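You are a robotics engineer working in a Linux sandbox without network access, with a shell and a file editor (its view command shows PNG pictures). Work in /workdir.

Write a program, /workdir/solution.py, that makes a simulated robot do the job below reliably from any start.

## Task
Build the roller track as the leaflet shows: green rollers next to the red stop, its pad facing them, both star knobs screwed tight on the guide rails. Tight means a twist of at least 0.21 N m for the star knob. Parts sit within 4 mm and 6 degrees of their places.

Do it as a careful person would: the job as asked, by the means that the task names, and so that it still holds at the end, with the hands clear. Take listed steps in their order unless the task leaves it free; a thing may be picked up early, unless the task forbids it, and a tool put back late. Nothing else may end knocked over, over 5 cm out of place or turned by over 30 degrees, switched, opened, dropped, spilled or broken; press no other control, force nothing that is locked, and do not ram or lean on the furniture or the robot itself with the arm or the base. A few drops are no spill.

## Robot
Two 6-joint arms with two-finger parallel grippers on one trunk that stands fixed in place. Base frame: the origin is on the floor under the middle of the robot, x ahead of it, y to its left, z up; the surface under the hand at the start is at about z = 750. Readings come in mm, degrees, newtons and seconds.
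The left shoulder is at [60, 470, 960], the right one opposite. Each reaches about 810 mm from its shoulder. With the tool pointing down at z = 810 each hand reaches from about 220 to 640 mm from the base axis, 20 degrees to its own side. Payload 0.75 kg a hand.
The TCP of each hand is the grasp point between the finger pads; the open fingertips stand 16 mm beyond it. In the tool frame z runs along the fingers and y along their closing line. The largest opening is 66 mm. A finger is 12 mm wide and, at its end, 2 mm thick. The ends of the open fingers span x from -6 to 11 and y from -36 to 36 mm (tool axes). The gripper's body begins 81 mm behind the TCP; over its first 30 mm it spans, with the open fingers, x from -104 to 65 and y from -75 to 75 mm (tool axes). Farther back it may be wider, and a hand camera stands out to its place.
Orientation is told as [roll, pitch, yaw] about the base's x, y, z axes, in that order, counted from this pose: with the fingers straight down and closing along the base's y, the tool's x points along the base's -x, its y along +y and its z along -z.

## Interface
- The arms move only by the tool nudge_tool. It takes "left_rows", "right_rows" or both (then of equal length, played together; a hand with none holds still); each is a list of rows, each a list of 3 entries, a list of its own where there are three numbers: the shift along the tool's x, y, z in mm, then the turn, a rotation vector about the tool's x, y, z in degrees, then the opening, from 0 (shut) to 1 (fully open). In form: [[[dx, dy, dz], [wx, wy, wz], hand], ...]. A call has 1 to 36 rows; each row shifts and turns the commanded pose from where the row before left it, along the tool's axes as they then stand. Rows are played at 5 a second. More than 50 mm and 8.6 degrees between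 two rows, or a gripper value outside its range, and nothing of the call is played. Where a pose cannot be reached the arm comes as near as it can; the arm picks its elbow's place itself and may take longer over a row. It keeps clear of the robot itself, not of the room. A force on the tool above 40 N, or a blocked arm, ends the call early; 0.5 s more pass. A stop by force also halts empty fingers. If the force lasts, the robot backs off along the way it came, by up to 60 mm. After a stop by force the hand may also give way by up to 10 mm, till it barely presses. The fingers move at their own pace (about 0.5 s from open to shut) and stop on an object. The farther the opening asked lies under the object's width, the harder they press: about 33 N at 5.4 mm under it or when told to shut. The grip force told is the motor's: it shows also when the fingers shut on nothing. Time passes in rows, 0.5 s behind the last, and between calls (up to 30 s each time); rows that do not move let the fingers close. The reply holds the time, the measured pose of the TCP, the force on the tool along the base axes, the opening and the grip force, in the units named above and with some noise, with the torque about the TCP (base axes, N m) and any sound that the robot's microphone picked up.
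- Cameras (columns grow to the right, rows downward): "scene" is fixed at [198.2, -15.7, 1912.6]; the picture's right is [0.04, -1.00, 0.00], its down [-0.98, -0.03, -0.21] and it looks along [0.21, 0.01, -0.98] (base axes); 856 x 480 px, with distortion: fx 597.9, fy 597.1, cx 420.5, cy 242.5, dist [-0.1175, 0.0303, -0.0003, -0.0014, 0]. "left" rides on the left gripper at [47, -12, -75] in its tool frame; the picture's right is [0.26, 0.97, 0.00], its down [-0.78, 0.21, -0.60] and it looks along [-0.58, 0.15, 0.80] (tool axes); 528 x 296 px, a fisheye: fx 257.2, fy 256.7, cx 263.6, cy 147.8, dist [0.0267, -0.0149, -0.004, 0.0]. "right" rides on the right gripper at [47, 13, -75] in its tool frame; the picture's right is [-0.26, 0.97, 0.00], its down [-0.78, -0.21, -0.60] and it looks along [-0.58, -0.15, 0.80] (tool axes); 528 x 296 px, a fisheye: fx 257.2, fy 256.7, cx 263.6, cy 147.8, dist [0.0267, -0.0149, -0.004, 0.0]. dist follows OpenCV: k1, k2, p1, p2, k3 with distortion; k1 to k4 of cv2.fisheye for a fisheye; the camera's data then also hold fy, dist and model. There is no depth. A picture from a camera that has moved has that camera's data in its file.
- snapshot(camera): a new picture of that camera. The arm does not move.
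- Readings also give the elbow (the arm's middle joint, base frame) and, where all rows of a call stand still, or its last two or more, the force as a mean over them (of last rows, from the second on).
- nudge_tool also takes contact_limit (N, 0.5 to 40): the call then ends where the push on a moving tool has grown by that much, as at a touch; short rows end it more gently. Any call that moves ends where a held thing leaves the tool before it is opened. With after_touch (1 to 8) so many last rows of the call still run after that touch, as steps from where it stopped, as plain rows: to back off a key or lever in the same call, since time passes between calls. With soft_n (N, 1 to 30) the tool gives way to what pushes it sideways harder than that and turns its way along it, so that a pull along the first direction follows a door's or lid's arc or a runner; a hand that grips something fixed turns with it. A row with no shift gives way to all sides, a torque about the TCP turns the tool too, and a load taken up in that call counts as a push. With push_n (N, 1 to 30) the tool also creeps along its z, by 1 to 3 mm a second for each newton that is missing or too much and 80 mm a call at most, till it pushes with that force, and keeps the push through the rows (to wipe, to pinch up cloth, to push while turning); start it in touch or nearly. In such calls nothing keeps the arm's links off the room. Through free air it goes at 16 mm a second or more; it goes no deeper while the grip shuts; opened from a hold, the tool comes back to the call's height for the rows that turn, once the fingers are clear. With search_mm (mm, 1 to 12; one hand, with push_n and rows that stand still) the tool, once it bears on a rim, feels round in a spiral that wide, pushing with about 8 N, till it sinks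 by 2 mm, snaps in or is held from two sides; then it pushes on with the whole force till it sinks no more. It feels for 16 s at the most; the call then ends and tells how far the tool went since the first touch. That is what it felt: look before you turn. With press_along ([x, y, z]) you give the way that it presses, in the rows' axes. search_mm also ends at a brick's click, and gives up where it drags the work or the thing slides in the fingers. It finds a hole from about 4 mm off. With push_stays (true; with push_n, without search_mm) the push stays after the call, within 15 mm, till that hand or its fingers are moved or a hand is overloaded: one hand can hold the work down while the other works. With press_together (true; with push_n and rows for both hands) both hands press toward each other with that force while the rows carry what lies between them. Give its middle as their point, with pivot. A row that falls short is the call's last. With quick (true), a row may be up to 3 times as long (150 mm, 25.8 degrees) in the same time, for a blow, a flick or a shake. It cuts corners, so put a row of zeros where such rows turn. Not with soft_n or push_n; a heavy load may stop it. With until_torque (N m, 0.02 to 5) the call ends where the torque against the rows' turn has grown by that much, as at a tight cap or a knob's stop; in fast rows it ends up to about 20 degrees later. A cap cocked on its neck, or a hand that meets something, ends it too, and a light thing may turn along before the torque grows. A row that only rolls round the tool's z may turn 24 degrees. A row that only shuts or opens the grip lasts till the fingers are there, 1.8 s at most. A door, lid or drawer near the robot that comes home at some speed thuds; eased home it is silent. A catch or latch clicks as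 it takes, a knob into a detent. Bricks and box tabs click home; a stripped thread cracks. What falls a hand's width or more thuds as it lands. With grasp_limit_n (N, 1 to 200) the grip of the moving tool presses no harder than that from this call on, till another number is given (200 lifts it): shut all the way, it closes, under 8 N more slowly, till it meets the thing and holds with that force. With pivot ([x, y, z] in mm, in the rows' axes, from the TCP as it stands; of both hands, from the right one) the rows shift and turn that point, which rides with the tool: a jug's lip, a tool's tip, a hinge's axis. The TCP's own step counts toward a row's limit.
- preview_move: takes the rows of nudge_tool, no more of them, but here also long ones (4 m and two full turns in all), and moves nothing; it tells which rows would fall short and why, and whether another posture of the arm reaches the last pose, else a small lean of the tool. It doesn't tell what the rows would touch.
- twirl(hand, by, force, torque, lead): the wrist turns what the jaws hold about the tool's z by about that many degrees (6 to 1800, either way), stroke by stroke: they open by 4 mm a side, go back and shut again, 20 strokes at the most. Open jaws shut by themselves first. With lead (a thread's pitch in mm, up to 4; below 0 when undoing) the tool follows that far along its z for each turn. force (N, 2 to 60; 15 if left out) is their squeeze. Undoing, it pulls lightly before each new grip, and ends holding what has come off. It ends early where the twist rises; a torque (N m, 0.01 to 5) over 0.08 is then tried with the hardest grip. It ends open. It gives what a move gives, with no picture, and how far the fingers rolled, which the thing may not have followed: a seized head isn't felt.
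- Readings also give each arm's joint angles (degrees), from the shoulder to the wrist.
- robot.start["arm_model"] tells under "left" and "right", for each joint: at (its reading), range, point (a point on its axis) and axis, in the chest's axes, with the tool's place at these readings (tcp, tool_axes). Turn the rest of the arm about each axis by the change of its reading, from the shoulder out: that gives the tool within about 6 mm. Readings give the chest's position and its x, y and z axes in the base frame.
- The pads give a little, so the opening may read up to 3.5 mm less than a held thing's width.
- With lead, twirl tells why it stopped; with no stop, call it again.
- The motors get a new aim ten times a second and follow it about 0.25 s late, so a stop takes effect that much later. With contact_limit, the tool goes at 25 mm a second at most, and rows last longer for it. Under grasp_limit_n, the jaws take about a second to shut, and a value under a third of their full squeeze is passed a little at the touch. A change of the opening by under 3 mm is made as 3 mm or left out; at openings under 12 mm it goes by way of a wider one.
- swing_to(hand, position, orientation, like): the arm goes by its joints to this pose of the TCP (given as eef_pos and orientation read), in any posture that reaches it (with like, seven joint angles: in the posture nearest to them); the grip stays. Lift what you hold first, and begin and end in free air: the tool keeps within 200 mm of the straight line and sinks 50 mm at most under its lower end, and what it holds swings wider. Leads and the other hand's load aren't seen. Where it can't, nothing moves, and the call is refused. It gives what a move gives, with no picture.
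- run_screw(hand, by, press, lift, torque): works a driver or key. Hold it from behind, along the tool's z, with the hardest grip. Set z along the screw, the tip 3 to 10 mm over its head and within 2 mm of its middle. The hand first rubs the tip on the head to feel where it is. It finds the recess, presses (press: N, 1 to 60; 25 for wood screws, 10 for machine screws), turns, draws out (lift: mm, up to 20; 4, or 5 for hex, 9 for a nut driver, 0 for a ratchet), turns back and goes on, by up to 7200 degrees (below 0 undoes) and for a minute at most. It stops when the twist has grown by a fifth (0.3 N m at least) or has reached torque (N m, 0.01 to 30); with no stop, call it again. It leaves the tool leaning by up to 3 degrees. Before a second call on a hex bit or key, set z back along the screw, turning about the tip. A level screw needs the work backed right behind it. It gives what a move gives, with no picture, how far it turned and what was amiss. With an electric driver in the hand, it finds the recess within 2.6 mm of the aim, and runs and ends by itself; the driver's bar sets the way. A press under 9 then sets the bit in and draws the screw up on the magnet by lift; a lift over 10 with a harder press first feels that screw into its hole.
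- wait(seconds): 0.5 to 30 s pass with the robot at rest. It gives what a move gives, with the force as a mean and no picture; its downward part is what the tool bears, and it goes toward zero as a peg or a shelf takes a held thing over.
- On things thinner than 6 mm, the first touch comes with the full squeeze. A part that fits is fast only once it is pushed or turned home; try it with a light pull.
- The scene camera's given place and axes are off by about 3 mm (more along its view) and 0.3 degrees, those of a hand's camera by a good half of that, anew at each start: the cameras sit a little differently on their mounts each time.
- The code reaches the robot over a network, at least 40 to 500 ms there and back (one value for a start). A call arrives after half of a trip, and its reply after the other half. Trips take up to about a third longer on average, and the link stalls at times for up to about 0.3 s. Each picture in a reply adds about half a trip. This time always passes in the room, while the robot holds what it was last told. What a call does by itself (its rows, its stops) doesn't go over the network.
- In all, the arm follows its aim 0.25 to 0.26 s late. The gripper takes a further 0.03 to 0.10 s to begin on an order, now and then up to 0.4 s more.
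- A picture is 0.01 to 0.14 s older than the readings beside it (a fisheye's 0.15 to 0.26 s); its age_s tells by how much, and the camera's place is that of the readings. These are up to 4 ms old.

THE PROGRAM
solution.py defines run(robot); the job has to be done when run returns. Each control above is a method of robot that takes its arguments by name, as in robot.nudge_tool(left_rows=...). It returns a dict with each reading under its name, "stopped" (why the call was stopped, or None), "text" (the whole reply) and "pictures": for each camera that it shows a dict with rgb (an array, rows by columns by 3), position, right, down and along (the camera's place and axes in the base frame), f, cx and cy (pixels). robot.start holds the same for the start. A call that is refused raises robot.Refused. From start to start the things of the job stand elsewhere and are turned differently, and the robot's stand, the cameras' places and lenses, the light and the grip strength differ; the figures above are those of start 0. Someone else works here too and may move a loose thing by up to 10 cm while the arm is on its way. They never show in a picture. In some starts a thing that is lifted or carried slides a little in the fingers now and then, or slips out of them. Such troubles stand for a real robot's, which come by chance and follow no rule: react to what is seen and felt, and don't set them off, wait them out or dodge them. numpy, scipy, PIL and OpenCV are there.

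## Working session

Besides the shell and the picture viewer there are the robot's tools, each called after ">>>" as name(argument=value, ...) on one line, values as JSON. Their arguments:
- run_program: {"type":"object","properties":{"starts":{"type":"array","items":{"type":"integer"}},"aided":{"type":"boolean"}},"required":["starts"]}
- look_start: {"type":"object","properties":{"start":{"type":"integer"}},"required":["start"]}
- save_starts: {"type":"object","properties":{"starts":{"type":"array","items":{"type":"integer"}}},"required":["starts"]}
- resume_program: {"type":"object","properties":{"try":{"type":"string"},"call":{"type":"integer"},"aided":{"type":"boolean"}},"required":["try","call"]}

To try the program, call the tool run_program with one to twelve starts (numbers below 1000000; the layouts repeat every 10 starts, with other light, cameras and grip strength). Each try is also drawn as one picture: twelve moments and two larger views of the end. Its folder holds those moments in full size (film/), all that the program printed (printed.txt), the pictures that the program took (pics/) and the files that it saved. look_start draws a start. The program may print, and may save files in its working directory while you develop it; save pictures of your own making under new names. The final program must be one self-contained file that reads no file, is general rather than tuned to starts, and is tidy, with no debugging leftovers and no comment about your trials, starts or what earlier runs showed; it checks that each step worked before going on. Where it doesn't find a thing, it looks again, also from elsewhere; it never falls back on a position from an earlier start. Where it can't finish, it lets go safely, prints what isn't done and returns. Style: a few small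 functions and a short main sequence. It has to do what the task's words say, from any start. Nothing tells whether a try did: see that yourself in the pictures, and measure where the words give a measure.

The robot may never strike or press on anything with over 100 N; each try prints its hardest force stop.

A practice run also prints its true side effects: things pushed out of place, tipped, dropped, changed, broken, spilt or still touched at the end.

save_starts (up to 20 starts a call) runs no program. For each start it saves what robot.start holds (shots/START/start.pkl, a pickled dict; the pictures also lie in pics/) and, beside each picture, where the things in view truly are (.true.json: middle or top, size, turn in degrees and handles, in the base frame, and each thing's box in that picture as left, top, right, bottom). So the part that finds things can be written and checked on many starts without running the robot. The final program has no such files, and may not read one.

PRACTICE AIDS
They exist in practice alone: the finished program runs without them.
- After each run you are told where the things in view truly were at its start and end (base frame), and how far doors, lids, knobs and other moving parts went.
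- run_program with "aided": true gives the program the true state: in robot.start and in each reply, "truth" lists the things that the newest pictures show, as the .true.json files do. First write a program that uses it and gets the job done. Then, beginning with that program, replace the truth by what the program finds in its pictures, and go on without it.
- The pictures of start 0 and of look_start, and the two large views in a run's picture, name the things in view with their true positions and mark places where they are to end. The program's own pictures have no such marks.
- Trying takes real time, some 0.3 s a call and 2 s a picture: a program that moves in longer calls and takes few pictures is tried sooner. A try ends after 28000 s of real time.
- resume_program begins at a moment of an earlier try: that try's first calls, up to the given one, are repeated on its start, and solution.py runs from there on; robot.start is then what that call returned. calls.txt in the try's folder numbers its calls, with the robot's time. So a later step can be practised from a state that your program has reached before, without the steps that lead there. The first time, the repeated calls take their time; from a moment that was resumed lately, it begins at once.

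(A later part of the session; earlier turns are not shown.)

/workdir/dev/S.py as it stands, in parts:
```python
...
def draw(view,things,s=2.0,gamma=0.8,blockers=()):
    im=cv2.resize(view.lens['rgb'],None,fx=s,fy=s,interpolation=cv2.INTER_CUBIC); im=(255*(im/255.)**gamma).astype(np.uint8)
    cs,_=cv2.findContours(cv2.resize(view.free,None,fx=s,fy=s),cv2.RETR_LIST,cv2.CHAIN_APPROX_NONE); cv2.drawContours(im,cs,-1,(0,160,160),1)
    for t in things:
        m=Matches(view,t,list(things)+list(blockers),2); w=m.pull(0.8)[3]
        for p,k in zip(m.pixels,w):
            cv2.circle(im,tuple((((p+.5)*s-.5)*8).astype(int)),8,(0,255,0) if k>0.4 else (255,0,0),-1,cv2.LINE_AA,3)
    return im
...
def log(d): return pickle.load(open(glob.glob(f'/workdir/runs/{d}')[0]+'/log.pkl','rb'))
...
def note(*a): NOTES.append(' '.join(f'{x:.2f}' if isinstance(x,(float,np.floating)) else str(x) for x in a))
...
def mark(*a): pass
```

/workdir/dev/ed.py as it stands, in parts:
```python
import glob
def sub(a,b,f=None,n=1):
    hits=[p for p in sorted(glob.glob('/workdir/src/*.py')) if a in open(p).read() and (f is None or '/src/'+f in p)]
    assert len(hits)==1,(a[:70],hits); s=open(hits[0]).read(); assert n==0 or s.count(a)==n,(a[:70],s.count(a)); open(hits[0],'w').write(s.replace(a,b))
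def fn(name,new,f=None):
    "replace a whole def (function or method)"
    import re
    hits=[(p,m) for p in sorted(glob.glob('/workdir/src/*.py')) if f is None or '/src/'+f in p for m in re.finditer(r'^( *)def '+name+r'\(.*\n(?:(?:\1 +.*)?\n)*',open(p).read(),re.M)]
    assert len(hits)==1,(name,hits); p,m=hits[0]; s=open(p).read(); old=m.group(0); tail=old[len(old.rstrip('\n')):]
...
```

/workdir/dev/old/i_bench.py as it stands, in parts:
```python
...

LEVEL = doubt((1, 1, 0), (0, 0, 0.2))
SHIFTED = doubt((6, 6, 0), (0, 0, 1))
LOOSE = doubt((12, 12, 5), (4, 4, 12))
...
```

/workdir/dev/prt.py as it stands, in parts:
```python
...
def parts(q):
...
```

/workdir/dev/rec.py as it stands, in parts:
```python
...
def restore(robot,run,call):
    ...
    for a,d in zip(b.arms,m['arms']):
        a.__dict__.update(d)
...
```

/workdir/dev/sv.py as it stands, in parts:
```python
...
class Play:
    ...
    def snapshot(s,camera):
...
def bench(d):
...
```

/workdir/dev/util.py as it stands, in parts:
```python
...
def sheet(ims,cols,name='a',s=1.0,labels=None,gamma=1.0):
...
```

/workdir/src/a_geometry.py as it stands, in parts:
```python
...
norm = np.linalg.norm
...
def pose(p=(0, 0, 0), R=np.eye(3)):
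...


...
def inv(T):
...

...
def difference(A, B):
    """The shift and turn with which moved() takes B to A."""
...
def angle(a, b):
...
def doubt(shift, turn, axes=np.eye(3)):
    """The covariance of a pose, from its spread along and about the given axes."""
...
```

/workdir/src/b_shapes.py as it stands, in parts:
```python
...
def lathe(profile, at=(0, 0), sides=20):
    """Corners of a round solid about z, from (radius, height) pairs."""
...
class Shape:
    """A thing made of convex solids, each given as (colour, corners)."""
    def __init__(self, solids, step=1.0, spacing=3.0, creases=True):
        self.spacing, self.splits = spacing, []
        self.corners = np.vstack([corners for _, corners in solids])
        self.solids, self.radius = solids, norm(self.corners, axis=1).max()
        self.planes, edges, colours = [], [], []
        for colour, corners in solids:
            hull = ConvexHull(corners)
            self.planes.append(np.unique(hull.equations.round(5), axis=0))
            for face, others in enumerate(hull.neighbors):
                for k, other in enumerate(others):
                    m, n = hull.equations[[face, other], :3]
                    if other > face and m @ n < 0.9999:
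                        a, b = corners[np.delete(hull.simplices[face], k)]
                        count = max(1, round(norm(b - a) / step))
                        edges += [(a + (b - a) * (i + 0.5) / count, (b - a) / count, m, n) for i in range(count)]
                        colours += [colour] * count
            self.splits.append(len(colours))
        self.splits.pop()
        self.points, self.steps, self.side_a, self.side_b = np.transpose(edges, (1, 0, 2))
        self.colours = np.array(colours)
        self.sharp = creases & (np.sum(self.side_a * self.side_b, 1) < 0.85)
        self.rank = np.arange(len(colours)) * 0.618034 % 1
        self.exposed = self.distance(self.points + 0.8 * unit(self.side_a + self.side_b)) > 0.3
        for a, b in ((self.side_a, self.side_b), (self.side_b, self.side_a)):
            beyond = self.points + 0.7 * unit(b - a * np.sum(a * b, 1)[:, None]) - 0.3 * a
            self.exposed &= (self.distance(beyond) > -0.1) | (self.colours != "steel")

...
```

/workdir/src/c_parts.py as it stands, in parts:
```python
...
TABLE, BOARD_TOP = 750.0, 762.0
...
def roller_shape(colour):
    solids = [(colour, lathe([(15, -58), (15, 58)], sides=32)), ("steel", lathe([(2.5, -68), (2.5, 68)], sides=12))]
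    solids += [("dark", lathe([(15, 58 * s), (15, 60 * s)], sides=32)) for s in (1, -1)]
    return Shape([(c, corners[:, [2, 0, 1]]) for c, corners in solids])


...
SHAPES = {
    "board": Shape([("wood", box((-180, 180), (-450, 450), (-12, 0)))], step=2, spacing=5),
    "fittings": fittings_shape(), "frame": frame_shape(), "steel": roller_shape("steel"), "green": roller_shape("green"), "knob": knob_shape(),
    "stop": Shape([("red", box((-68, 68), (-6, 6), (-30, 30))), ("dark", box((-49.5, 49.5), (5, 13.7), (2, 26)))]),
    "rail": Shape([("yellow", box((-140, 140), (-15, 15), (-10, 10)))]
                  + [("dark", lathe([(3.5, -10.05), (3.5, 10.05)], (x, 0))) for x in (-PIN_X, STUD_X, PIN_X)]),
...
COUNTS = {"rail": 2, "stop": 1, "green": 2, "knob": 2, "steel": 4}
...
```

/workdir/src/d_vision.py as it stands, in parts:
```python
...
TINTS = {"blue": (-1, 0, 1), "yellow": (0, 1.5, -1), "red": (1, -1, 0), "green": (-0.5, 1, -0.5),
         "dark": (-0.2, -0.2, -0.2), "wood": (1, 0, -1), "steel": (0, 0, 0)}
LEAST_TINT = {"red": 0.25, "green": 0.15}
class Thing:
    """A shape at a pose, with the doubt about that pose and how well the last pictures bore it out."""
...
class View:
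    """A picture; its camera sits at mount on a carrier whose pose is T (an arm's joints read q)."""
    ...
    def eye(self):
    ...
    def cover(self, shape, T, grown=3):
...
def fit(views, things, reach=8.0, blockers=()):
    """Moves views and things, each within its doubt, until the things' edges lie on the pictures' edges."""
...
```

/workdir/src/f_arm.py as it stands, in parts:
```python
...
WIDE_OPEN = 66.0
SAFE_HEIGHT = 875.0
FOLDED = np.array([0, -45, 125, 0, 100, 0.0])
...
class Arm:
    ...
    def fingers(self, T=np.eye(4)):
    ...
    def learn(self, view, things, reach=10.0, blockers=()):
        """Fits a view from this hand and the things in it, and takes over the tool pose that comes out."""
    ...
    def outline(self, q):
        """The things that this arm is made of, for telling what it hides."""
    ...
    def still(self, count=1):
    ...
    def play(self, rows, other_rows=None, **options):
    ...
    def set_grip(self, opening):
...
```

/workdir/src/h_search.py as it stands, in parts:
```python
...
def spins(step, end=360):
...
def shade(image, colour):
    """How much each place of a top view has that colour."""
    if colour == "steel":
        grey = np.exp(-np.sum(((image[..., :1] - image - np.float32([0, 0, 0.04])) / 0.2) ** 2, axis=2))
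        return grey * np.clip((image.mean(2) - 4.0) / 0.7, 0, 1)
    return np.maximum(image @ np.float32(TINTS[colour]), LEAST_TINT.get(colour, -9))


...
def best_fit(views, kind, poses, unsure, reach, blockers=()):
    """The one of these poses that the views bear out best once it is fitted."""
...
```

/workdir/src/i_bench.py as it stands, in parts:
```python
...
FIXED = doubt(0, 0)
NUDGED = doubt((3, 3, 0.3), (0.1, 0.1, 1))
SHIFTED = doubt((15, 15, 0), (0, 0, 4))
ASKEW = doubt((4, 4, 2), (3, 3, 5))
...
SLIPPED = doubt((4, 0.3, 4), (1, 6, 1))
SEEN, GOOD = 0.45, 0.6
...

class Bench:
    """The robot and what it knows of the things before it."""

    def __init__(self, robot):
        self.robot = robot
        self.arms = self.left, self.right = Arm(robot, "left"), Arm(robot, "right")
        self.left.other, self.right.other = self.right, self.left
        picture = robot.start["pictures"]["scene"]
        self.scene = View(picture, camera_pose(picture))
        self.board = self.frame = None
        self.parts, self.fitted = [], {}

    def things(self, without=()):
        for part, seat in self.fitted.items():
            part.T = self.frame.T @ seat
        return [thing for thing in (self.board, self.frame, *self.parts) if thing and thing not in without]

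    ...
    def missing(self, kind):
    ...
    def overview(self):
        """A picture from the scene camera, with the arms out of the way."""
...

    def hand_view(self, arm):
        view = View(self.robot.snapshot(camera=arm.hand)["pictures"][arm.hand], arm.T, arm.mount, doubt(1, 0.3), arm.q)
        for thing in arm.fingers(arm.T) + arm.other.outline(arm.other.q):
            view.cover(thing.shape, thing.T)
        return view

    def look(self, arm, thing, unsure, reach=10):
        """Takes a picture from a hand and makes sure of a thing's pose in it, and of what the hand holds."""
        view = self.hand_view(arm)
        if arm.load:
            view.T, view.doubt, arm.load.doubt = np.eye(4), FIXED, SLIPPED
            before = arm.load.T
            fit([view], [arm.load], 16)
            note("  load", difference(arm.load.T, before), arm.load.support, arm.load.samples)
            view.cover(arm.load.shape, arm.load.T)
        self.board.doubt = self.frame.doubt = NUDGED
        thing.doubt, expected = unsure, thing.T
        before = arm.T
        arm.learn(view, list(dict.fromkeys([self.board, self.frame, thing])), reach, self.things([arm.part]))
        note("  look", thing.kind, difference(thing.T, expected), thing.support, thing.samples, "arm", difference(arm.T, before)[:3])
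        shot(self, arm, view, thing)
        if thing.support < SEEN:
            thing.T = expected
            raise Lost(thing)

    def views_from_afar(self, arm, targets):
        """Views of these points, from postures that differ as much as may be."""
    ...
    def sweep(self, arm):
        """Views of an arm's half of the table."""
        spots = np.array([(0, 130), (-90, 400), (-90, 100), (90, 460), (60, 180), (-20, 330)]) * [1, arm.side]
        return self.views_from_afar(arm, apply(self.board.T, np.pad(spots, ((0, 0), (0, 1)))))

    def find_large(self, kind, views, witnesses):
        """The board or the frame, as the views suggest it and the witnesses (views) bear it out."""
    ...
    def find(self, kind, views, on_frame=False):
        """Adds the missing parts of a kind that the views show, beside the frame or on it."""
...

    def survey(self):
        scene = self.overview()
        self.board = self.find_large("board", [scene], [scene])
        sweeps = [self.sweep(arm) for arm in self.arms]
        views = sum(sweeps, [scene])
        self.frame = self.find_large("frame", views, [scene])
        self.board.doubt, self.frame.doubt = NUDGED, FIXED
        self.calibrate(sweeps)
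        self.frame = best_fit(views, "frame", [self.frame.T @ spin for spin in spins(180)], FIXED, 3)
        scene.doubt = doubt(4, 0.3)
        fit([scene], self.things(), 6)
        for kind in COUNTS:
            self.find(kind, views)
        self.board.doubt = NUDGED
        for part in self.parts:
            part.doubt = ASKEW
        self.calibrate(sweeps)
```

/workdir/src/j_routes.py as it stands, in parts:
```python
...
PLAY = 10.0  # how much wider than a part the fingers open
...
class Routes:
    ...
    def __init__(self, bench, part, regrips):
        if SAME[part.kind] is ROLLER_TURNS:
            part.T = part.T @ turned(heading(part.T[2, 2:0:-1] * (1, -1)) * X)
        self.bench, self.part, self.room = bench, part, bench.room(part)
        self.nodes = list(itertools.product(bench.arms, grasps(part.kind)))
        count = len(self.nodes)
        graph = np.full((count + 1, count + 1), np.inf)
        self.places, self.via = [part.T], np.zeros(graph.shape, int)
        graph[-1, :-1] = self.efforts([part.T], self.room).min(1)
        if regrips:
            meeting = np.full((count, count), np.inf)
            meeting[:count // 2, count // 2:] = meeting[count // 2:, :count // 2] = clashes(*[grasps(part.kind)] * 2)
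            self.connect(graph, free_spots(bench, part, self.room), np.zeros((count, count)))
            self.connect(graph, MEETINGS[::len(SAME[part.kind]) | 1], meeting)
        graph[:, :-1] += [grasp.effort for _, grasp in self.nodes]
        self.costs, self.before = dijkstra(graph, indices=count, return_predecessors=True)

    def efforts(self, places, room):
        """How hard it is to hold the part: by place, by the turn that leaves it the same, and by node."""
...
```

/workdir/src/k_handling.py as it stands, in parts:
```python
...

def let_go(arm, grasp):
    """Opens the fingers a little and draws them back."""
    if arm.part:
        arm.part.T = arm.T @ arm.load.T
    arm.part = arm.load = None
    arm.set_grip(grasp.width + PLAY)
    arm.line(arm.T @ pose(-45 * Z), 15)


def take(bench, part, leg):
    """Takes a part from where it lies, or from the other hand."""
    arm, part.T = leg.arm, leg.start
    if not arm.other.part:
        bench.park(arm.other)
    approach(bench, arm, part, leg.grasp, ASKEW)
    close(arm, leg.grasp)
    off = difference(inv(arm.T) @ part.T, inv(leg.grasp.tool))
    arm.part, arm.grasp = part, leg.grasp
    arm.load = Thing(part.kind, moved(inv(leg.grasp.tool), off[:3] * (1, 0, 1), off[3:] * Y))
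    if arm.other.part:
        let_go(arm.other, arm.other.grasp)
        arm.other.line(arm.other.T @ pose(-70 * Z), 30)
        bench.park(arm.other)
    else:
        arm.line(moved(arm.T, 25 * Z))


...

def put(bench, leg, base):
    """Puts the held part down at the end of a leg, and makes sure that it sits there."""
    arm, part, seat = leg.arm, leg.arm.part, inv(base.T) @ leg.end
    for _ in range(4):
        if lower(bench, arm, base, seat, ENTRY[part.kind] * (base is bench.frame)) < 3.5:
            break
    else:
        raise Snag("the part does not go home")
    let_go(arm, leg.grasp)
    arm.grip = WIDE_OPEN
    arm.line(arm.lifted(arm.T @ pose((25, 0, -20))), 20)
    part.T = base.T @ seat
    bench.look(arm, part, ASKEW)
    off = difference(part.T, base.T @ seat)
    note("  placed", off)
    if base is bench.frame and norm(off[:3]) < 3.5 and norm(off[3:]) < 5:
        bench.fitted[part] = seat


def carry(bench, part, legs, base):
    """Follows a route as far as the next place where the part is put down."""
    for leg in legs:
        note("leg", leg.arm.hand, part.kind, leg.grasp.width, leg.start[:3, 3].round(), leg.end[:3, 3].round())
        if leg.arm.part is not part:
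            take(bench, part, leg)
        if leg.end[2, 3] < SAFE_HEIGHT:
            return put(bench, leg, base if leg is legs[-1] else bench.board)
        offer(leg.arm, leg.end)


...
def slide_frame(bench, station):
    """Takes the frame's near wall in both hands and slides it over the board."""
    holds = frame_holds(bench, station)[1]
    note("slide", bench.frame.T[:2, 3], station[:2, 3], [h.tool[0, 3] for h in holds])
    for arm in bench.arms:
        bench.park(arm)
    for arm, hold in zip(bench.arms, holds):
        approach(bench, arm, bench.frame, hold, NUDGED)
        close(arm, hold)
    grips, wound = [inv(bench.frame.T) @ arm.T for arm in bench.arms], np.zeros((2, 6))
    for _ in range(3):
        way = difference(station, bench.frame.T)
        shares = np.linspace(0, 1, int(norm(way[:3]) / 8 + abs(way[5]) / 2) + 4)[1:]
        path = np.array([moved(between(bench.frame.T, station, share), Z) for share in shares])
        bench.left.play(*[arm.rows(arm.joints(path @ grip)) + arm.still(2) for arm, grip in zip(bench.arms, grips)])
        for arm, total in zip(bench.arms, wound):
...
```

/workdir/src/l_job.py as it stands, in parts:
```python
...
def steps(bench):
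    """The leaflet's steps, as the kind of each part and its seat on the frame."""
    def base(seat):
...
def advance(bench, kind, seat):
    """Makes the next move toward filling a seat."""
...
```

```bash
cd /workdir/runs; d=$(ls -d 009*); head -90 $d/notes.txt
```

```text
31 ['rail', 'rail', 'stop', 'green', 'green', 'knob', 'knob', 'steel', 'steel', 'steel', 'steel']
31 MARK 0
31 choose steel 6.10 [429.3 34.4] 1
31 leg left steel 30 [368. 299. 778.] [429. 28. 804.]
34   look steel [ 0.1 -0.3 0.5 -0.1 1. 0.2] 0.67 77 arm [ 0. 0. -0.3]
36   look steel [-1.1 0.2 0.1 0. -0.9 -0.1] 0.81 42 arm [ 0.1 -0.1 -0.2]
40   at grasp [-0.9 0.1 0.8 -0.1 0. 0.1]
41   closed 29.30 30
44   load [ 0.6 0. 0.3 0. -1.5 0.1] 0.54 52
44   look frame [-0.4 1.7 0.1 0. -0. 0.1] 0.66 226 arm [-0. -0. -0.6]
46   load [ 0.2 -0. 0.4 -0. -0.9 0.3] 0.66 53
46   look frame [-0.1 -0.5 0.1 -0. 0. 0. ] 0.75 216 arm [-0.1 -0.1 -0.3]
49   hover [-0.2 -0.3 -0.6 0. -0.1 -0.1]
50   down [-1.2 -0.6 -0.1 -0.2 0.1 -0.2]
54   look steel [ 0.3 -0.7 0.4 0. 1.5 -1.5] 0.56 71 arm [-0.1 0.1 0. ]
54   placed [ 0. -0.8 0.5 -0. 1.5 -1.5]
54 MARK 1
54 choose steel 5.98 [429.3 35.1] 1
54 leg left steel 30 [529. 300. 777.] [429. 81. 805.]
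56   look steel [-1.1 0.6 0.6 0.1 0.2 -0.1] 0.67 74 arm [ 0.1 -0. 0.2]
58   look steel [-1.1 0.4 0.3 -0.1 -1.5 -0.4] 0.84 41 arm [ 0.1 -0.1 0.2]
60   at grasp [ 0. 0. -0.9 -0.1 -0.1 0.2]
61   closed 29.00 30
64   load [ 1.6 0. 0.1 0. -2. -0.3] 0.80 53
64   look frame [-0.2 1.7 0.1 0. -0. 0.1] 0.75 335 arm [ 0. -0.1 -0.3]
66   load [ 0.7 -0. 0.4 0. -0.8 0.1] 0.68 53
66   look frame [ 0.1 -0.4 0.1 0. -0. 0. ] 0.74 241 arm [-0. -0. -0.2]
71   hover [-1.5 0.7 -2.4 0. 0.1 0.1]
72   down [-1.4 -1.5 -1.2 -0.1 0.2 -0.1]
76   look steel [ 0.7 -1.6 0.3 -0.2 1. 1. ] 0.60 76 arm [-0. 0.2 -0.1]
76   placed [ 0.7 -1.6 0.3 -0.2 1. 1. ]
76 MARK 2
76 choose steel 7.95 [429.1 34.8] 1
76 leg left steel 30 [528. 430. 779.] [429. 133. 805.]
78   look steel [-0.8 0.5 0.4 -0. 1. -0.2] 0.69 77 arm [ 0. -0. -0.1]
80   look steel [-1.6 0.2 0.1 0. -1. -0.1] 0.85 42 arm [ 0.1 -0. -0. ]
82   at grasp [0.7 0.8 0.4 0.1 0.1 0.1]
83   closed 29.30 30
86   load [ 1.1 -0. 2. 0. 3.1 0.2] 0.66 52
86   look frame [-0.2 -0.2 0. 0. 0. 0. ] 0.75 266 arm [ 0. 0. -0.2]
88   load [ 0.9 -0. 0.3 0. -0.9 0.1] 0.64 52
88   look frame [0.2 0.3 0.1 0. 0. 0. ] 0.76 254 arm [-0.1 -0. -0.2]
93   hover [-0. 0.4 -0.4 -0. 0.1 0. ]
94   down [-2.5 -0.1 -1.1 0.1 0.2 -0.4]
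98   look steel [ 0. -0.3 -0.4 -0.1 0.4 0.5] 0.59 81 arm [-0. 0. 0.]
98   placed [-0. -0.2 -0.4 -0.1 0.4 0.6]
98 MARK 3
98 choose steel 10.29 [428.9 34.8] 1
98 leg left steel 30 [375. 569. 765.] [428. 185. 805.]
100   look steel [ 0.2 -0.1 1.2 0. -0.7 -1.3] 0.68 73 arm [ 0. 0.2 -0.2]
102   look steel [-1.7 -0.1 0.3 0.2 -1.7 -0.4] 0.82 42 arm [ 0.1 -0.2 0.1]
104   at grasp [-0.4 0.7 0.1 0.1 -0.2 0.1]
105   closed 29.30 30
108   load [ 0.5 -0. 0.4 0. -1. 0.3] 0.77 52
108   look frame [ 0.5 -1.2 -0. 0. 0. 0.1] 0.74 177 arm [-0.1 0.1 -0. ]
110   load [ 0.7 -0. 0.5 0. -0.9 0. ] 0.72 53
110   look frame [-0.2 0.9 0. 0. -0. 0. ] 0.73 126 arm [ 0. -0. -0.1]
115   hover [-0.3 -1.3 0.4 -0.2 -0.2 0. ]
116   down [-1.4 0.7 -0.1 -0. 0. -0.1]
120   look steel [ 1.6 0.9 0.8 -0.1 1.7 -0.2] 0.56 85 arm [-0.1 -0. 0. ]
120   placed [ 1.5 1. 0.9 -0.1 1.7 -0.1]
120 MARK 4
120 choose green 8.76 [429.2 34.4] 1
120 leg left green 30 [368. 364. 778.] [430. -76. 805.]
122   look green [ 0.6 0.4 0.4 0. 1.1 -0. ] 0.88 183 arm [-0.1 -0. -0.1]
124   look green [-2.2 -0. -0.4 -0. -1.6 -0.1] 0.89 182 arm [ 0.2 -0.1 0. ]
126   at grasp [-0.4 -0.2 0.7 -0.1 0. 0.3]
127   closed 29.30 30
128 STOPPED nudge_tool stopped in row 4 (left hand): the held thing left the tool; the commanded pose is now the measured one
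128 , part, legs, bench.frame)
    ~~~~~^^^^^^^^^^^^^^^^^^^^^^^^^^^^^^^^
  File "solution.py", line 1166, in carry
    take(bench, part, leg)
    ~~~~^^^^^^^^^^^^^^^^^^
  File "solution.py", line 1112, in take
    arm.line(moved(arm.T, 25 * Z))
    ~~~~~~~~^^^^^^^^^^^^^^^^^^^^^^
  File "solution.py", line 592, in line
    self.follow([self.joints(between(here, T, share)) for share in np.linspace(0.2, 1, 5)], pace, force)
    ~~~~~~~~~~~^^^^^^^^^^^^^^^^^^^^^^^^^^^^^^^^^^^^^^^^^^^^^^^^^^^^^^^^^^^^^^^^^^^^^^^^^^^^^^^^^^^^^^^^^
  File "solution.py", line 586, in follow
    self.play(self.rows(joints, np.zeros(3) if force is None else force))
    ~~~~~~~~~^^^^^^^^^^^^^^^^^^^^^^^^^^^^^^^^^^^^^^^^^^^^^^^^^^^^^^^^^^^^
  File "solution.py", line 575, in play
    raise Snag(trouble)
<run_path>.Snag: stopped in row 4 (left hand): the held thing left the tool; the commanded pose is now the measured one
```

```bash
cd /workdir/dev; export OMP_NUM_THREADS=1 OPENBLAS_NUM_THREADS=1
cat >> S.py <<'E'
def shots(d):
    L=log(d); out={}
    for i,h,T,M,free,things,load,op,kind in pickle.load(open(glob.glob(f'/workdir/runs/{d}')[0]+'/shots.pkl','rb')):
        v=View(L[i][2]['pictures'][h],T,M); v.free=np.unpackbits(free).reshape(v.free.shape); v.things=[Thing(*t) for t in things]; v.load=load and Thing(load[0],T@load[1]); v.opening=op; v.kind=kind; v.truth=L[i][2].get('truth'); out[i]=v
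    return out
def bare(v):
    u=View(v.lens,v.T,v.mount)
    for k,s in(('finger+',1),('finger-',-1)): u.cover(SHAPES[k],v.T@pose(s*v.opening/2*Y))
    return u
E
cat > sh.py <<'E'
from S import *
S=shots(sys.argv[1]); ids=[int(a) for a in sys.argv[2:]]; s=1.0 if len(ids)>4 else 1.45
sheet([draw(bare(S[i]),S[i].things+([S[i].load] if S[i].load else []),s) for i in ids],3 if len(ids)>4 else min(2,len(ids)),labels=ids)
E
python3 sh.py '009*' 34 36 46 54 122 124
```

```text
(no output)
```

View /workdir/v/a.png

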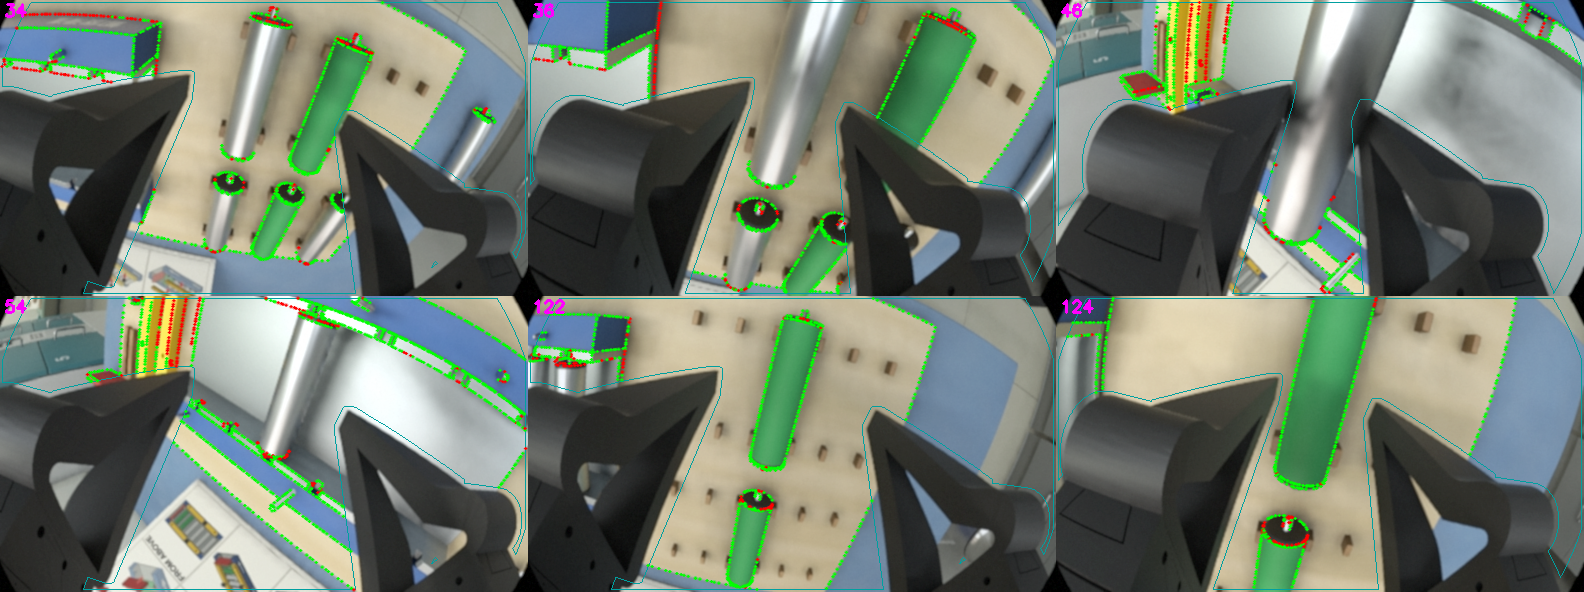

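```bash
cd /workdir/dev; export OMP_NUM_THREADS=1 OPENBLAS_NUM_THREADS=1
python3 - <<'E'
from ed import *
sub('(self.colours != "steel")','(self.colours != "steel") | ~self.sharp')
E
python3 - <<'E'
from S import *
S=shots('009*'); ims=[]
for i,(x,y) in ((122,(275,25)),(124,(230,215)),(36,(415,30)),(36,(240,200))):
    ims.append(cv2.resize(S[i].lens['rgb'][max(y-45,0):y+45,x-45:x+45],None,fx=4,fy=4,interpolation=cv2.INTER_CUBIC))
sheet(ims,4)
def shape(colour,L,C,r):
    solids = [(colour, lathe([(15, -L), (15, L)], sides=32)), ("steel", lathe([(2.5, -68), (2.5, 68)], sides=12))]
    solids += [("dark", lathe([(r, L * s), (r, C * s)], sides=32)) for s in (1, -1)]
    return Shape([(c, corners[:, [2, 0, 1]]) for c, corners in solids])
for L,C,r in ((58,60,15),(58,60,14),(58,60,14.5),(58.5,60,14),(59,60,14),(58,59,14.5),(58,59,15),(57.5,59,14.5)):
    ev=0;o=[]
    for k,ids in (('green',(122,124)),('steel',(34,36)),('steel',(78,80)),('steel',(100,102))):
        SHAPES[k]=shape(k,L,C,r); V=[copy.copy(S[i]) for i in ids]; t=min((t for t in V[1].things if t.kind==k),key=lambda t:norm((t.T-V[1].T)[:3,3]))
        t=Thing(k,t.T,ASKEW); fit(V,[t],5); ev+=t.evidence; o.append(t.support)
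    print(L,C,r,round(ev),np.array(o))
E
```

```text
58 60 15 327 [0.87 0.56 0.62 0.3 ]
58 60 14 302 [0.91 0.55 0.61 0.3 ]
58 60 14.5 308 [0.9  0.54 0.6  0.31]
58.5 60 14 303 [0.85 0.55 0.62 0.29]
59 60 14 322 [0.86 0.56 0.63 0.3 ]
58 59 14.5 301 [0.77 0.53 0.61 0.29]
58 59 15 335 [0.78 0.55 0.61 0.32]
57.5 59 14.5 300 [0.85 0.53 0.58 0.28]
```

View /workdir/v/a.png

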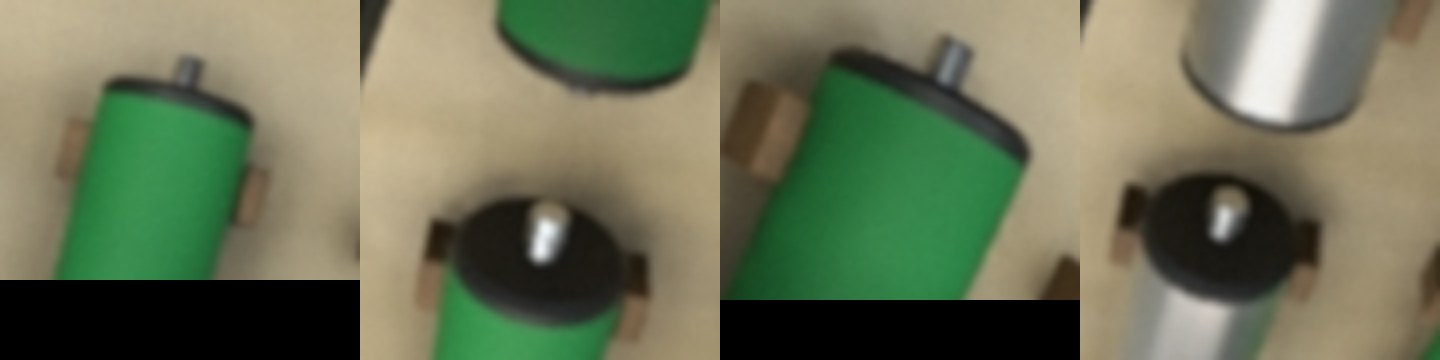

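```bash
cd /workdir/dev; export OMP_NUM_THREADS=1 OPENBLAS_NUM_THREADS=1
python3 - <<'E'
from ed import *
sub("self.side_a + self.side_b)) > 0.3\n","self.side_a + self.side_b)) > 0.3\n        self.exposed &= self.colours != \"mirror\"\n")
sub('"steel": (0, 0, 0)}','"steel": (0, 0, 0)}')
sub('roller_shape("steel")','roller_shape("mirror")')
sub('if colour == "steel":','if colour == "mirror":')
E
python3 - <<'E'
from S import *
S=shots('009*')
def shape(colour,L,C,c,R):
    solids = [(colour, lathe([(R, -L), (R, L)], sides=32)), ("steel", lathe([(2.5, -68), (2.5, 68)], sides=12))]
    solids += [("dark", lathe([(R, L * s), (R, (C-c) * s),(R-c,C*s)], sides=32)) for s in (1, -1)]
    return Shape([(c, corners[:, [2, 0, 1]]) for c, corners in solids],creases=False)
for P in ((58,60,.01,15),(57,60,.01,15),(57,60,1,15),(57.5,60,1,15),(57,60,1.5,15),(56.5,60,1,15),(56,60,1,15),(57,60,1,14.8),(57,60.5,1,15),(57,59.5,1,15)):
    ev=0;o=[];d=[]
    for k,ids in (('green',(122,124)),('steel',(34,36)),('steel',(78,80)),('steel',(100,102))):
        SHAPES[k]=shape(k.replace('steel','mirror'),*P); V=[copy.copy(S[i]) for i in ids]; t=min((t for t in V[1].things if t.kind==k),key=lambda t:norm((t.T-V[1].T)[:3,3]))
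        t=Thing(k,t.T,ASKEW); fit(V,[t],5); ev+=t.evidence; o.append(t.support); d.append(t.T[2,3]); d.append(90-angle(t.T[:3,0],Z))
    print(P,round(ev),np.array(o),np.array(d).round(1))
E
```

```text
(58, 60, 0.01, 15) 276 [0.89 0.79 0.86 0.86] [777.5  -0.8 778.4   1.5 778.8   1.6 766.6   1.3]
(57, 60, 0.01, 15) 266 [0.93 0.78 0.89 0.86] [777.9  -0.9 777.8   0.4 778.3   0.4 766.   -0.1]
(57, 60, 1, 15) 279 [0.96 0.79 0.89 0.87] [778.1  -0.4 778.9   0.3 779.4   0.4 766.8  -0.3]
(57.5, 60, 1, 15) 254 [0.92 0.79 0.87 0.84] [777.9  -0.2 778.8   0.7 779.3   0.7 767.    0.3]
(57, 60, 1.5, 15) 280 [0.94 0.81 0.9  0.88] [778.1   0.1 779.2   0.1 779.6   0.1 767.3  -0.4]
(56.5, 60, 1, 15) 276 [0.92 0.81 0.87 0.87] [778.3   0.  778.3  -0.5 778.8  -0.4 766.5  -1. ]
(56, 60, 1, 15) 276 [0.92 0.8  0.89 0.88] [778.6   0.2 777.9  -1.2 778.4  -1.2 766.2  -1.6]
(57, 60, 1, 14.8) 278 [0.94 0.8  0.9  0.87] [779.1  -1.1 779.1   0.2 779.6   0.3 767.   -0.4]
(57, 60.5, 1, 15) 268 [0.94 0.8  0.89 0.87] [777.8  -0.9 777.6  -0.2 777.9  -0.2 765.7  -0.6]
(57, 59.5, 1, 15) 272 [0.92 0.79 0.89 0.86] [778.3   0.4 779.6   0.4 780.2   0.5 767.7  -0.1]
```

```bash
cd /workdir/dev; export OMP_NUM_THREADS=1 OPENBLAS_NUM_THREADS=1
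python3 - <<'E'
from ed import *
sub("[(15, -58), (15, 58)]","[(15, -57), (15, 57)]"); sub("[(15, 58 * s), (15, 60 * s)]","[(15, 57 * s), (14.3, 60 * s)]")
fn('hand_view','''
    def hand_view(self, arm):
        """A picture from a hand's camera; it also shows how the hand now holds its load."""
        view = View(self.robot.snapshot(camera=arm.hand)["pictures"][arm.hand], arm.T, arm.mount, q=arm.q)
        for thing in arm.fingers(arm.T) + arm.other.outline(arm.other.q):
            view.cover(thing.shape, thing.T)
        if arm.load:
            view.T, arm.load.doubt = np.eye(4), SLIPPED
            before = arm.load.T
            fit([view], [arm.load], 16)
            note("  load", difference(arm.load.T, before), arm.load.support, arm.load.samples)
            view.cover(arm.load.shape, arm.load.T)
        view.T, view.doubt = arm.T, doubt(1, 0.3)
        return view
''')
sub('''        if arm.load:
            view.T, view.doubt, arm.load.doubt = np.eye(4), FIXED, SLIPPED
            before = arm.load.T
            fit([view], [arm.load], 16)
            note("  load", difference(arm.load.T, before), arm.load.support, arm.load.samples)
            view.cover(arm.load.shape, arm.load.T)
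''','')
sub('''if thing and thing not in without]''','''if thing not in (None, self.left.part, self.right.part, *without)]''')
sub("reach, self.things([arm.part]))","reach, self.things([thing]))")
sub('''    def survey(self):''','''    def review(self, spot):
        """Looks again at all that is near a spot, and searches for what is not where it was."""
        arm = min(self.arms, key=lambda arm: norm(arm.shoulder - spot))
        spot = np.r_[spot[:2], BOARD_TOP]
        views = self.views_from_afar(arm, spot + [(-50, -50, 0), (-50, 50, 0), (30, 0, 0)])
        self.settle_in(views, [arm] * len(views))
        for part in self.things([self.board, self.frame]):
            if norm(part.T[:3, 3] - spot) < 200:
                self.confirm(part, views)
        self.search(views)

    def settle_in(self, views, arms):
        """Adds a scene view to new hand views, makes sure of the frame, and fits all views to board and frame."""
        views.append(self.overview())
        frame = best_fit(views, "frame", [self.frame.T], SHIFTED, 12, self.things([self.frame]))
        if frame.support < GOOD:
            found = self.find_large("frame", views, views)
            frame = max(frame, found, key=lambda thing: thing.evidence)
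        self.frame.T = min((frame.T @ spin for spin in spins(180)), key=lambda T: angle(T[:3, 0], self.frame.T[:3, 0]))
        for arm, view in zip(arms, views):
            self.board.doubt, self.frame.doubt = NUDGED, LEVEL
            arm.learn(view, [self.board, self.frame], blockers=self.things())

    def confirm(self, part, views):
        """Forgets a part that the views do not show where it was, and notes if it has left its seat."""
        seen = best_fit(views, part.kind, [part.T], ASKEW, 8, self.things([part]))
        note("  confirm", part.kind, difference(seen.T, part.T), seen.support, seen.samples)
        if seen.samples > 60:
            if seen.support < SEEN or not sits(seen.T, part.T):
                self.fitted.pop(part, None)
            part.T = seen.T
            if seen.support < GOOD and part not in self.fitted:
                self.parts.remove(part)

    def search(self, views):
        """Finds the missing parts: in these views, and else in new ones of the whole table."""
        for arms in ([], self.arms):
            sweeps = [(arm, view) for arm in arms if any(map(self.missing, COUNTS)) for view in self.sweep(arm)]
            if sweeps:
                more = [view for _, view in sweeps]
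                self.settle_in(more, [arm for arm, _ in sweeps])
                views = views + more
            for on_frame, kind in itertools.product((False, True), COUNTS):
                if self.missing(kind):
                    self.find(kind, views, on_frame)

    def survey(self):''')
sub('''        for kind in COUNTS:
            self.find(kind, views)
        self.board.doubt = NUDGED
''','''        self.search(views)
        self.board.doubt, self.frame.doubt = NUDGED, FIXED
''')
sub("NUDGED = ","LEVEL = doubt((1, 1, 0), (0, 0, 0.2))\nNUDGED = ",f='i')
sub('''class Bench:''','''def sits(T, seat):
    off = difference(T, seat)
    return norm(off[:3]) < 3.5 and norm(off[3:]) < 5


class Bench:''')
sub('''    if base is bench.frame and norm(off[:3]) < 3.5 and norm(off[3:]) < 5:''','''    if base is bench.frame and sits(part.T, base.T @ seat):''')
sub('''    off = difference(part.T, base.T @ seat)
    note("  placed", off)''','''    note("  placed", difference(part.T, base.T @ seat))''')
sub('''* [1, arm.side]
''','''* [1, arm.side]
        spots = spots + self.chance.uniform(-30, 30, spots.shape)
''')
sub("        self.parts, self.fitted = [], {}\n","        self.parts, self.fitted = [], {}\n        self.chance = np.random.default_rng(0)\n")
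sub('''        graph[-1, :-1] = self.efforts([part.T], self.room).min(1)
''','''        held = [arm.part is part and arm.grasp is grasp for arm, grasp in self.nodes]
        graph[-1, :-1] = np.where(held, 1, np.inf) if any(held) else self.efforts([part.T], self.room).min(1)
''')
open('/workdir/src/l_job.py','a').write('''def recover(bench, snag):
    """Frees the hands of what they do not hold firmly, and looks how things stand now."""
    suspects = [thing for thing in snag.args if isinstance(thing, Thing)]
    spot = (suspects or [max(bench.arms, key=lambda arm: norm(arm.q[1:] - FOLDED[1:]))])[0].T[:3, 3]
    for arm in bench.arms:
        arm.play(arm.still(3))
        if arm.part and abs(arm.opening - arm.grasp.width) > 5:
            suspects.append(arm.part)
        if arm.grip < WIDE_OPEN and (arm.part in (None, *suspects) or arm.other.part):
            let_go(arm)
    for part in set(suspects) & set(bench.parts):
        bench.parts.remove(part)
        bench.fitted.pop(part, None)
    bench.review(spot)


def fill(bench, kind, seat):
    """Fills a seat with a part of that kind, trying again after each snag; tells whether it is filled."""
    snag = None
    for _ in range(14):
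        try:
            if snag:
                recover(bench, snag)
                snag = None
            if any(seat is filled for filled in bench.fitted.values()):
                return True
            mark(bench)
            advance(bench, kind, seat)
        except (Snag, bench.robot.Refused) as new:
            note("SNAG", new.args and getattr(new.args[0], "kind", new.args[0]))
            snag = new
    return False


''')
sub("def let_go(arm, grasp):","def let_go(arm):"); sub("arm.set_grip(grasp.width + PLAY)","arm.set_grip(max(arm.grip, arm.opening + PLAY))")
sub("let_go(arm.other, arm.other.grasp)","let_go(arm.other)"); sub("let_go(arm, leg.grasp)","let_go(arm)")
sub('''    for arm, hold in zip(bench.arms, holds):
        let_go(arm, hold)''','''    for arm in bench.arms:
        let_go(arm)''')
sub("any(seat is filled for","any(norm((seat - filled)[:3, 3]) < 8 for")
sub('''def put(bench, leg, base):
    """Puts the held part down at the end of a leg, and makes sure that it sits there."""
    arm, part, seat = leg.arm, leg.arm.part, inv(base.T) @ leg.end
''','''def put(bench, arm, base, seat):
    """Puts the held part down, and makes sure that it sits where it should."""
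    part = arm.part
''')
sub('''    for leg in legs:
        note("leg"''','''    seat = inv(base.T) @ legs[-1].end
    for leg in legs:
        note("leg"''')
sub('''        if leg.end[2, 3] < SAFE_HEIGHT:
            return put(bench, leg, base if leg is legs[-1] else bench.board)
''','''        if leg is legs[-1]:
            return put(bench, leg.arm, base, seat)
        if leg.end[2, 3] < SAFE_HEIGHT:
            return put(bench, leg.arm, bench.board, inv(bench.board.T) @ leg.end)
''')
E
cat > e6.py <<'E'
def run(robot):
    b=restore(robot,*FROM) if FROM else Bench(robot)
    if not FROM: b.survey(); NOTES.clear(); note([k for k in COUNTS if b.missing(k)])
    for kind,seat in steps(b)[:UPTO]:
        if not fill(b,kind,seat): note('FAILED',kind); break
    mark(b)
E
cat > go <<'E'
#!/bin/bash
# go UPTO [run call] [extra files]
cd /workdir/dev; up=$1; if [ -n "$2" ]; then fr="('$(basename $(ls -d ../runs/$2*))',$3)"; shift 3; else fr=None; shift; fi
echo "UPTO=$up; FROM=$fr" > /tmp/cfg.py; ./mk /tmp/cfg.py e6.py "$@"
E
chmod +x go; ./go 9 009 120; sed -n '118,122p' ../runs/009*/calls.txt | cut -c1-100
```

```text
118 249.0 s nudge_tool
119 250.6 s nudge_tool
120 250.8 s snapshot
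121 254.6 s nudge_tool
122 254.8 s snapshot
```

>>> resume_program(try="009_start26", call=120, aided=true)

```text
start 26: the program ran to its end; ended at 374 s after 77 calls; force stops 0; side effects: track roller4 is still touched; picture: runs/010_start26/film.png
truly, at the start (base frame, mm): blue track frame middle [425.0, 30.0, 803.0], turned -90.0 degrees; steel roller middle [365.0, 294.0, 777.0], turned -90.0 degrees; steel roller middle [373.0, 564.0, 765.0], turned 97.0 degrees; steel roller middle [525.0, 295.0, 777.0], turned -90.0 degrees; steel roller middle [525.0, 425.0, 777.0], turned -90.0 degrees; green brake roller middle [365.0, 359.0, 777.0], turned -90.0 degrees; green brake roller middle [525.0, 360.0, 777.0], turned -90.0 degrees; red end stop middle [596.0, -413.0, 792.0], turned -172.0 degrees; yellow guide rail middle [445.0, -206.0, 772.0], turned -180.0 degrees; yellow guide rail middle [445.0, -272.0, 772.0], turned -180.0 degrees; star knob middle [305.0, -401.0, 775.0], turned -161.0 degrees; star knob middle [399.0, -321.0, 775.0], turned -83.0 degrees; roller track board middle [445.0, 30.0, 762.0], turned -90.0 degrees
truly, at the end (base frame, mm): blue track frame middle [425.0, 30.0, 803.0], turned -90.0 degrees; steel roller middle [424.0, 24.0, 805.0], turned -90.0 degrees; steel roller middle [426.0, 180.0, 805.0], turned 90.0 degrees; steel roller middle [426.0, 76.0, 805.0], turned -90.0 degrees; steel roller middle [424.0, 128.0, 805.0], turned -90.0 degrees; green brake roller middle [426.0, -80.0, 805.0], turned 90.0 degrees; green brake roller middle [525.0, 359.0, 777.0], turned -90.0 degrees; red end stop middle [596.0, -413.0, 792.0], turned -172.0 degrees; yellow guide rail middle [445.0, -206.0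, 772.0], turned -180.0 degrees; yellow guide rail middle [445.0, -272.0, 772.0], turned -180.0 degrees; star knob middle [305.0, -401.0, 775.0], turned -161.0 degrees; star knob middle [399.0, -321.0, 775.0], turned -83.0 degrees; roller track board middle [445.0, 30.0, 762.0], turned -90.0 degrees; leaflet middle [762.0, 91.0, 883.0], turned -91.0 degrees
truly, parts that move: middle left locker door turns from 0 (shut) to 100 (open) degrees: 0 at the start, 0 to 0 on the way, 0 at the end; bottom left locker door turns from 0 (shut) to 100 (open) degrees: 0 at the start, 0 to 0 on the way, 0 at the end
```

```bash
cd /workdir/runs; d=$(ls -d 010*); head -120 $d/notes.txt
```

```text
0 MARK 4
0 choose green 8.76 [429.2 34.4] 1
0 leg left green 30 [368. 364. 778.] [430. -76. 805.]
2   look green [-0.2 0.3 -0.1 -0. 0.2 -0.1] 0.90 180 arm [-0. 0. -0.]
4   look green [-0.5 0.1 0.2 0. -0.2 -0.1] 0.91 176 arm [ 0.1 -0.1 -0. ]
6   at grasp [ 0.1 -0.2 0.3 0. 0. 0.3]
7   closed 29.30 30
8 STOPPED nudge_tool stopped in row 4 (left hand): the held thing left the tool; the commanded pose is now the measured one
8 SNAG stopped in row 4 (left hand): the held thing left the tool; the commanded pose is now the measured one
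22   confirm green [-0.8 -0.1 0.8 -0. -1.8 -0.5] 0.89 195
22   confirm steel [-0.2 1.2 -0.2 0. -0.1 0.7] 0.56 48
22   cand green [367. 364. 778.] 0.87 364
22 MARK 4
22 choose green 8.80 [429.5 33.7] 1
22 leg left green 30 [367. 364. 778.] [430. -76. 805.]
24   look green [ 0.1 0. 0.1 -0.1 0.1 0.1] 0.90 181 arm [-0. -0. -0.1]
26   look green [-0.2 0.2 -0.1 0. -0.6 -0.2] 0.91 181 arm [ 0. -0.1 0. ]
28   at grasp [-0.4 0.5 0.5 0.2 -0.1 -0. ]
29   closed 29.30 30
32   load [-0.1 0.2 2.3 0. 0.6 0.1] 0.86 192
32   look frame [-0.1 -0. -0. -0. -0. -0. ] 0.56 21 arm [ 0. -0. 0.]
34   load [ 0.4 0. -0.2 -0. -0. 0.1] 0.86 194
34   look frame [ 0.6 -1. -0.1 0. -0. -0.1] 0.72 73 arm [0.1 0.1 0.2]
39   hover [ 0. 0.7 -0.3 0.3 0. 0.2]
40   down [-0.1 -1.3 6.7 -0.5 0.1 -0.1]
40 SNAG row 1 steps farther than a row can; nothing moved
42 SNAG row 1 steps farther than a row can; nothing moved
44 SNAG row 1 steps farther than a row can; nothing moved
46 SNAG row 1 steps farther than a row can; nothing moved
48 SNAG row 1 steps farther than a row can; nothing moved
50 SNAG row 1 steps farther than a row can; nothing moved
52 SNAG row 1 steps farther than a row can; nothing moved
54 SNAG row 1 steps farther than a row can; nothing moved
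56 SNAG row 1 steps farther than a row can; nothing moved
58 SNAG row 1 steps farther than a row can; nothing moved
60 SNAG row 1 steps farther than a row can; nothing moved
62 SNAG row 1 steps farther than a row can; nothing moved
64 SNAG row 1 steps farther than a row can; nothing moved
64 FAILED green
64 MARK 4
```

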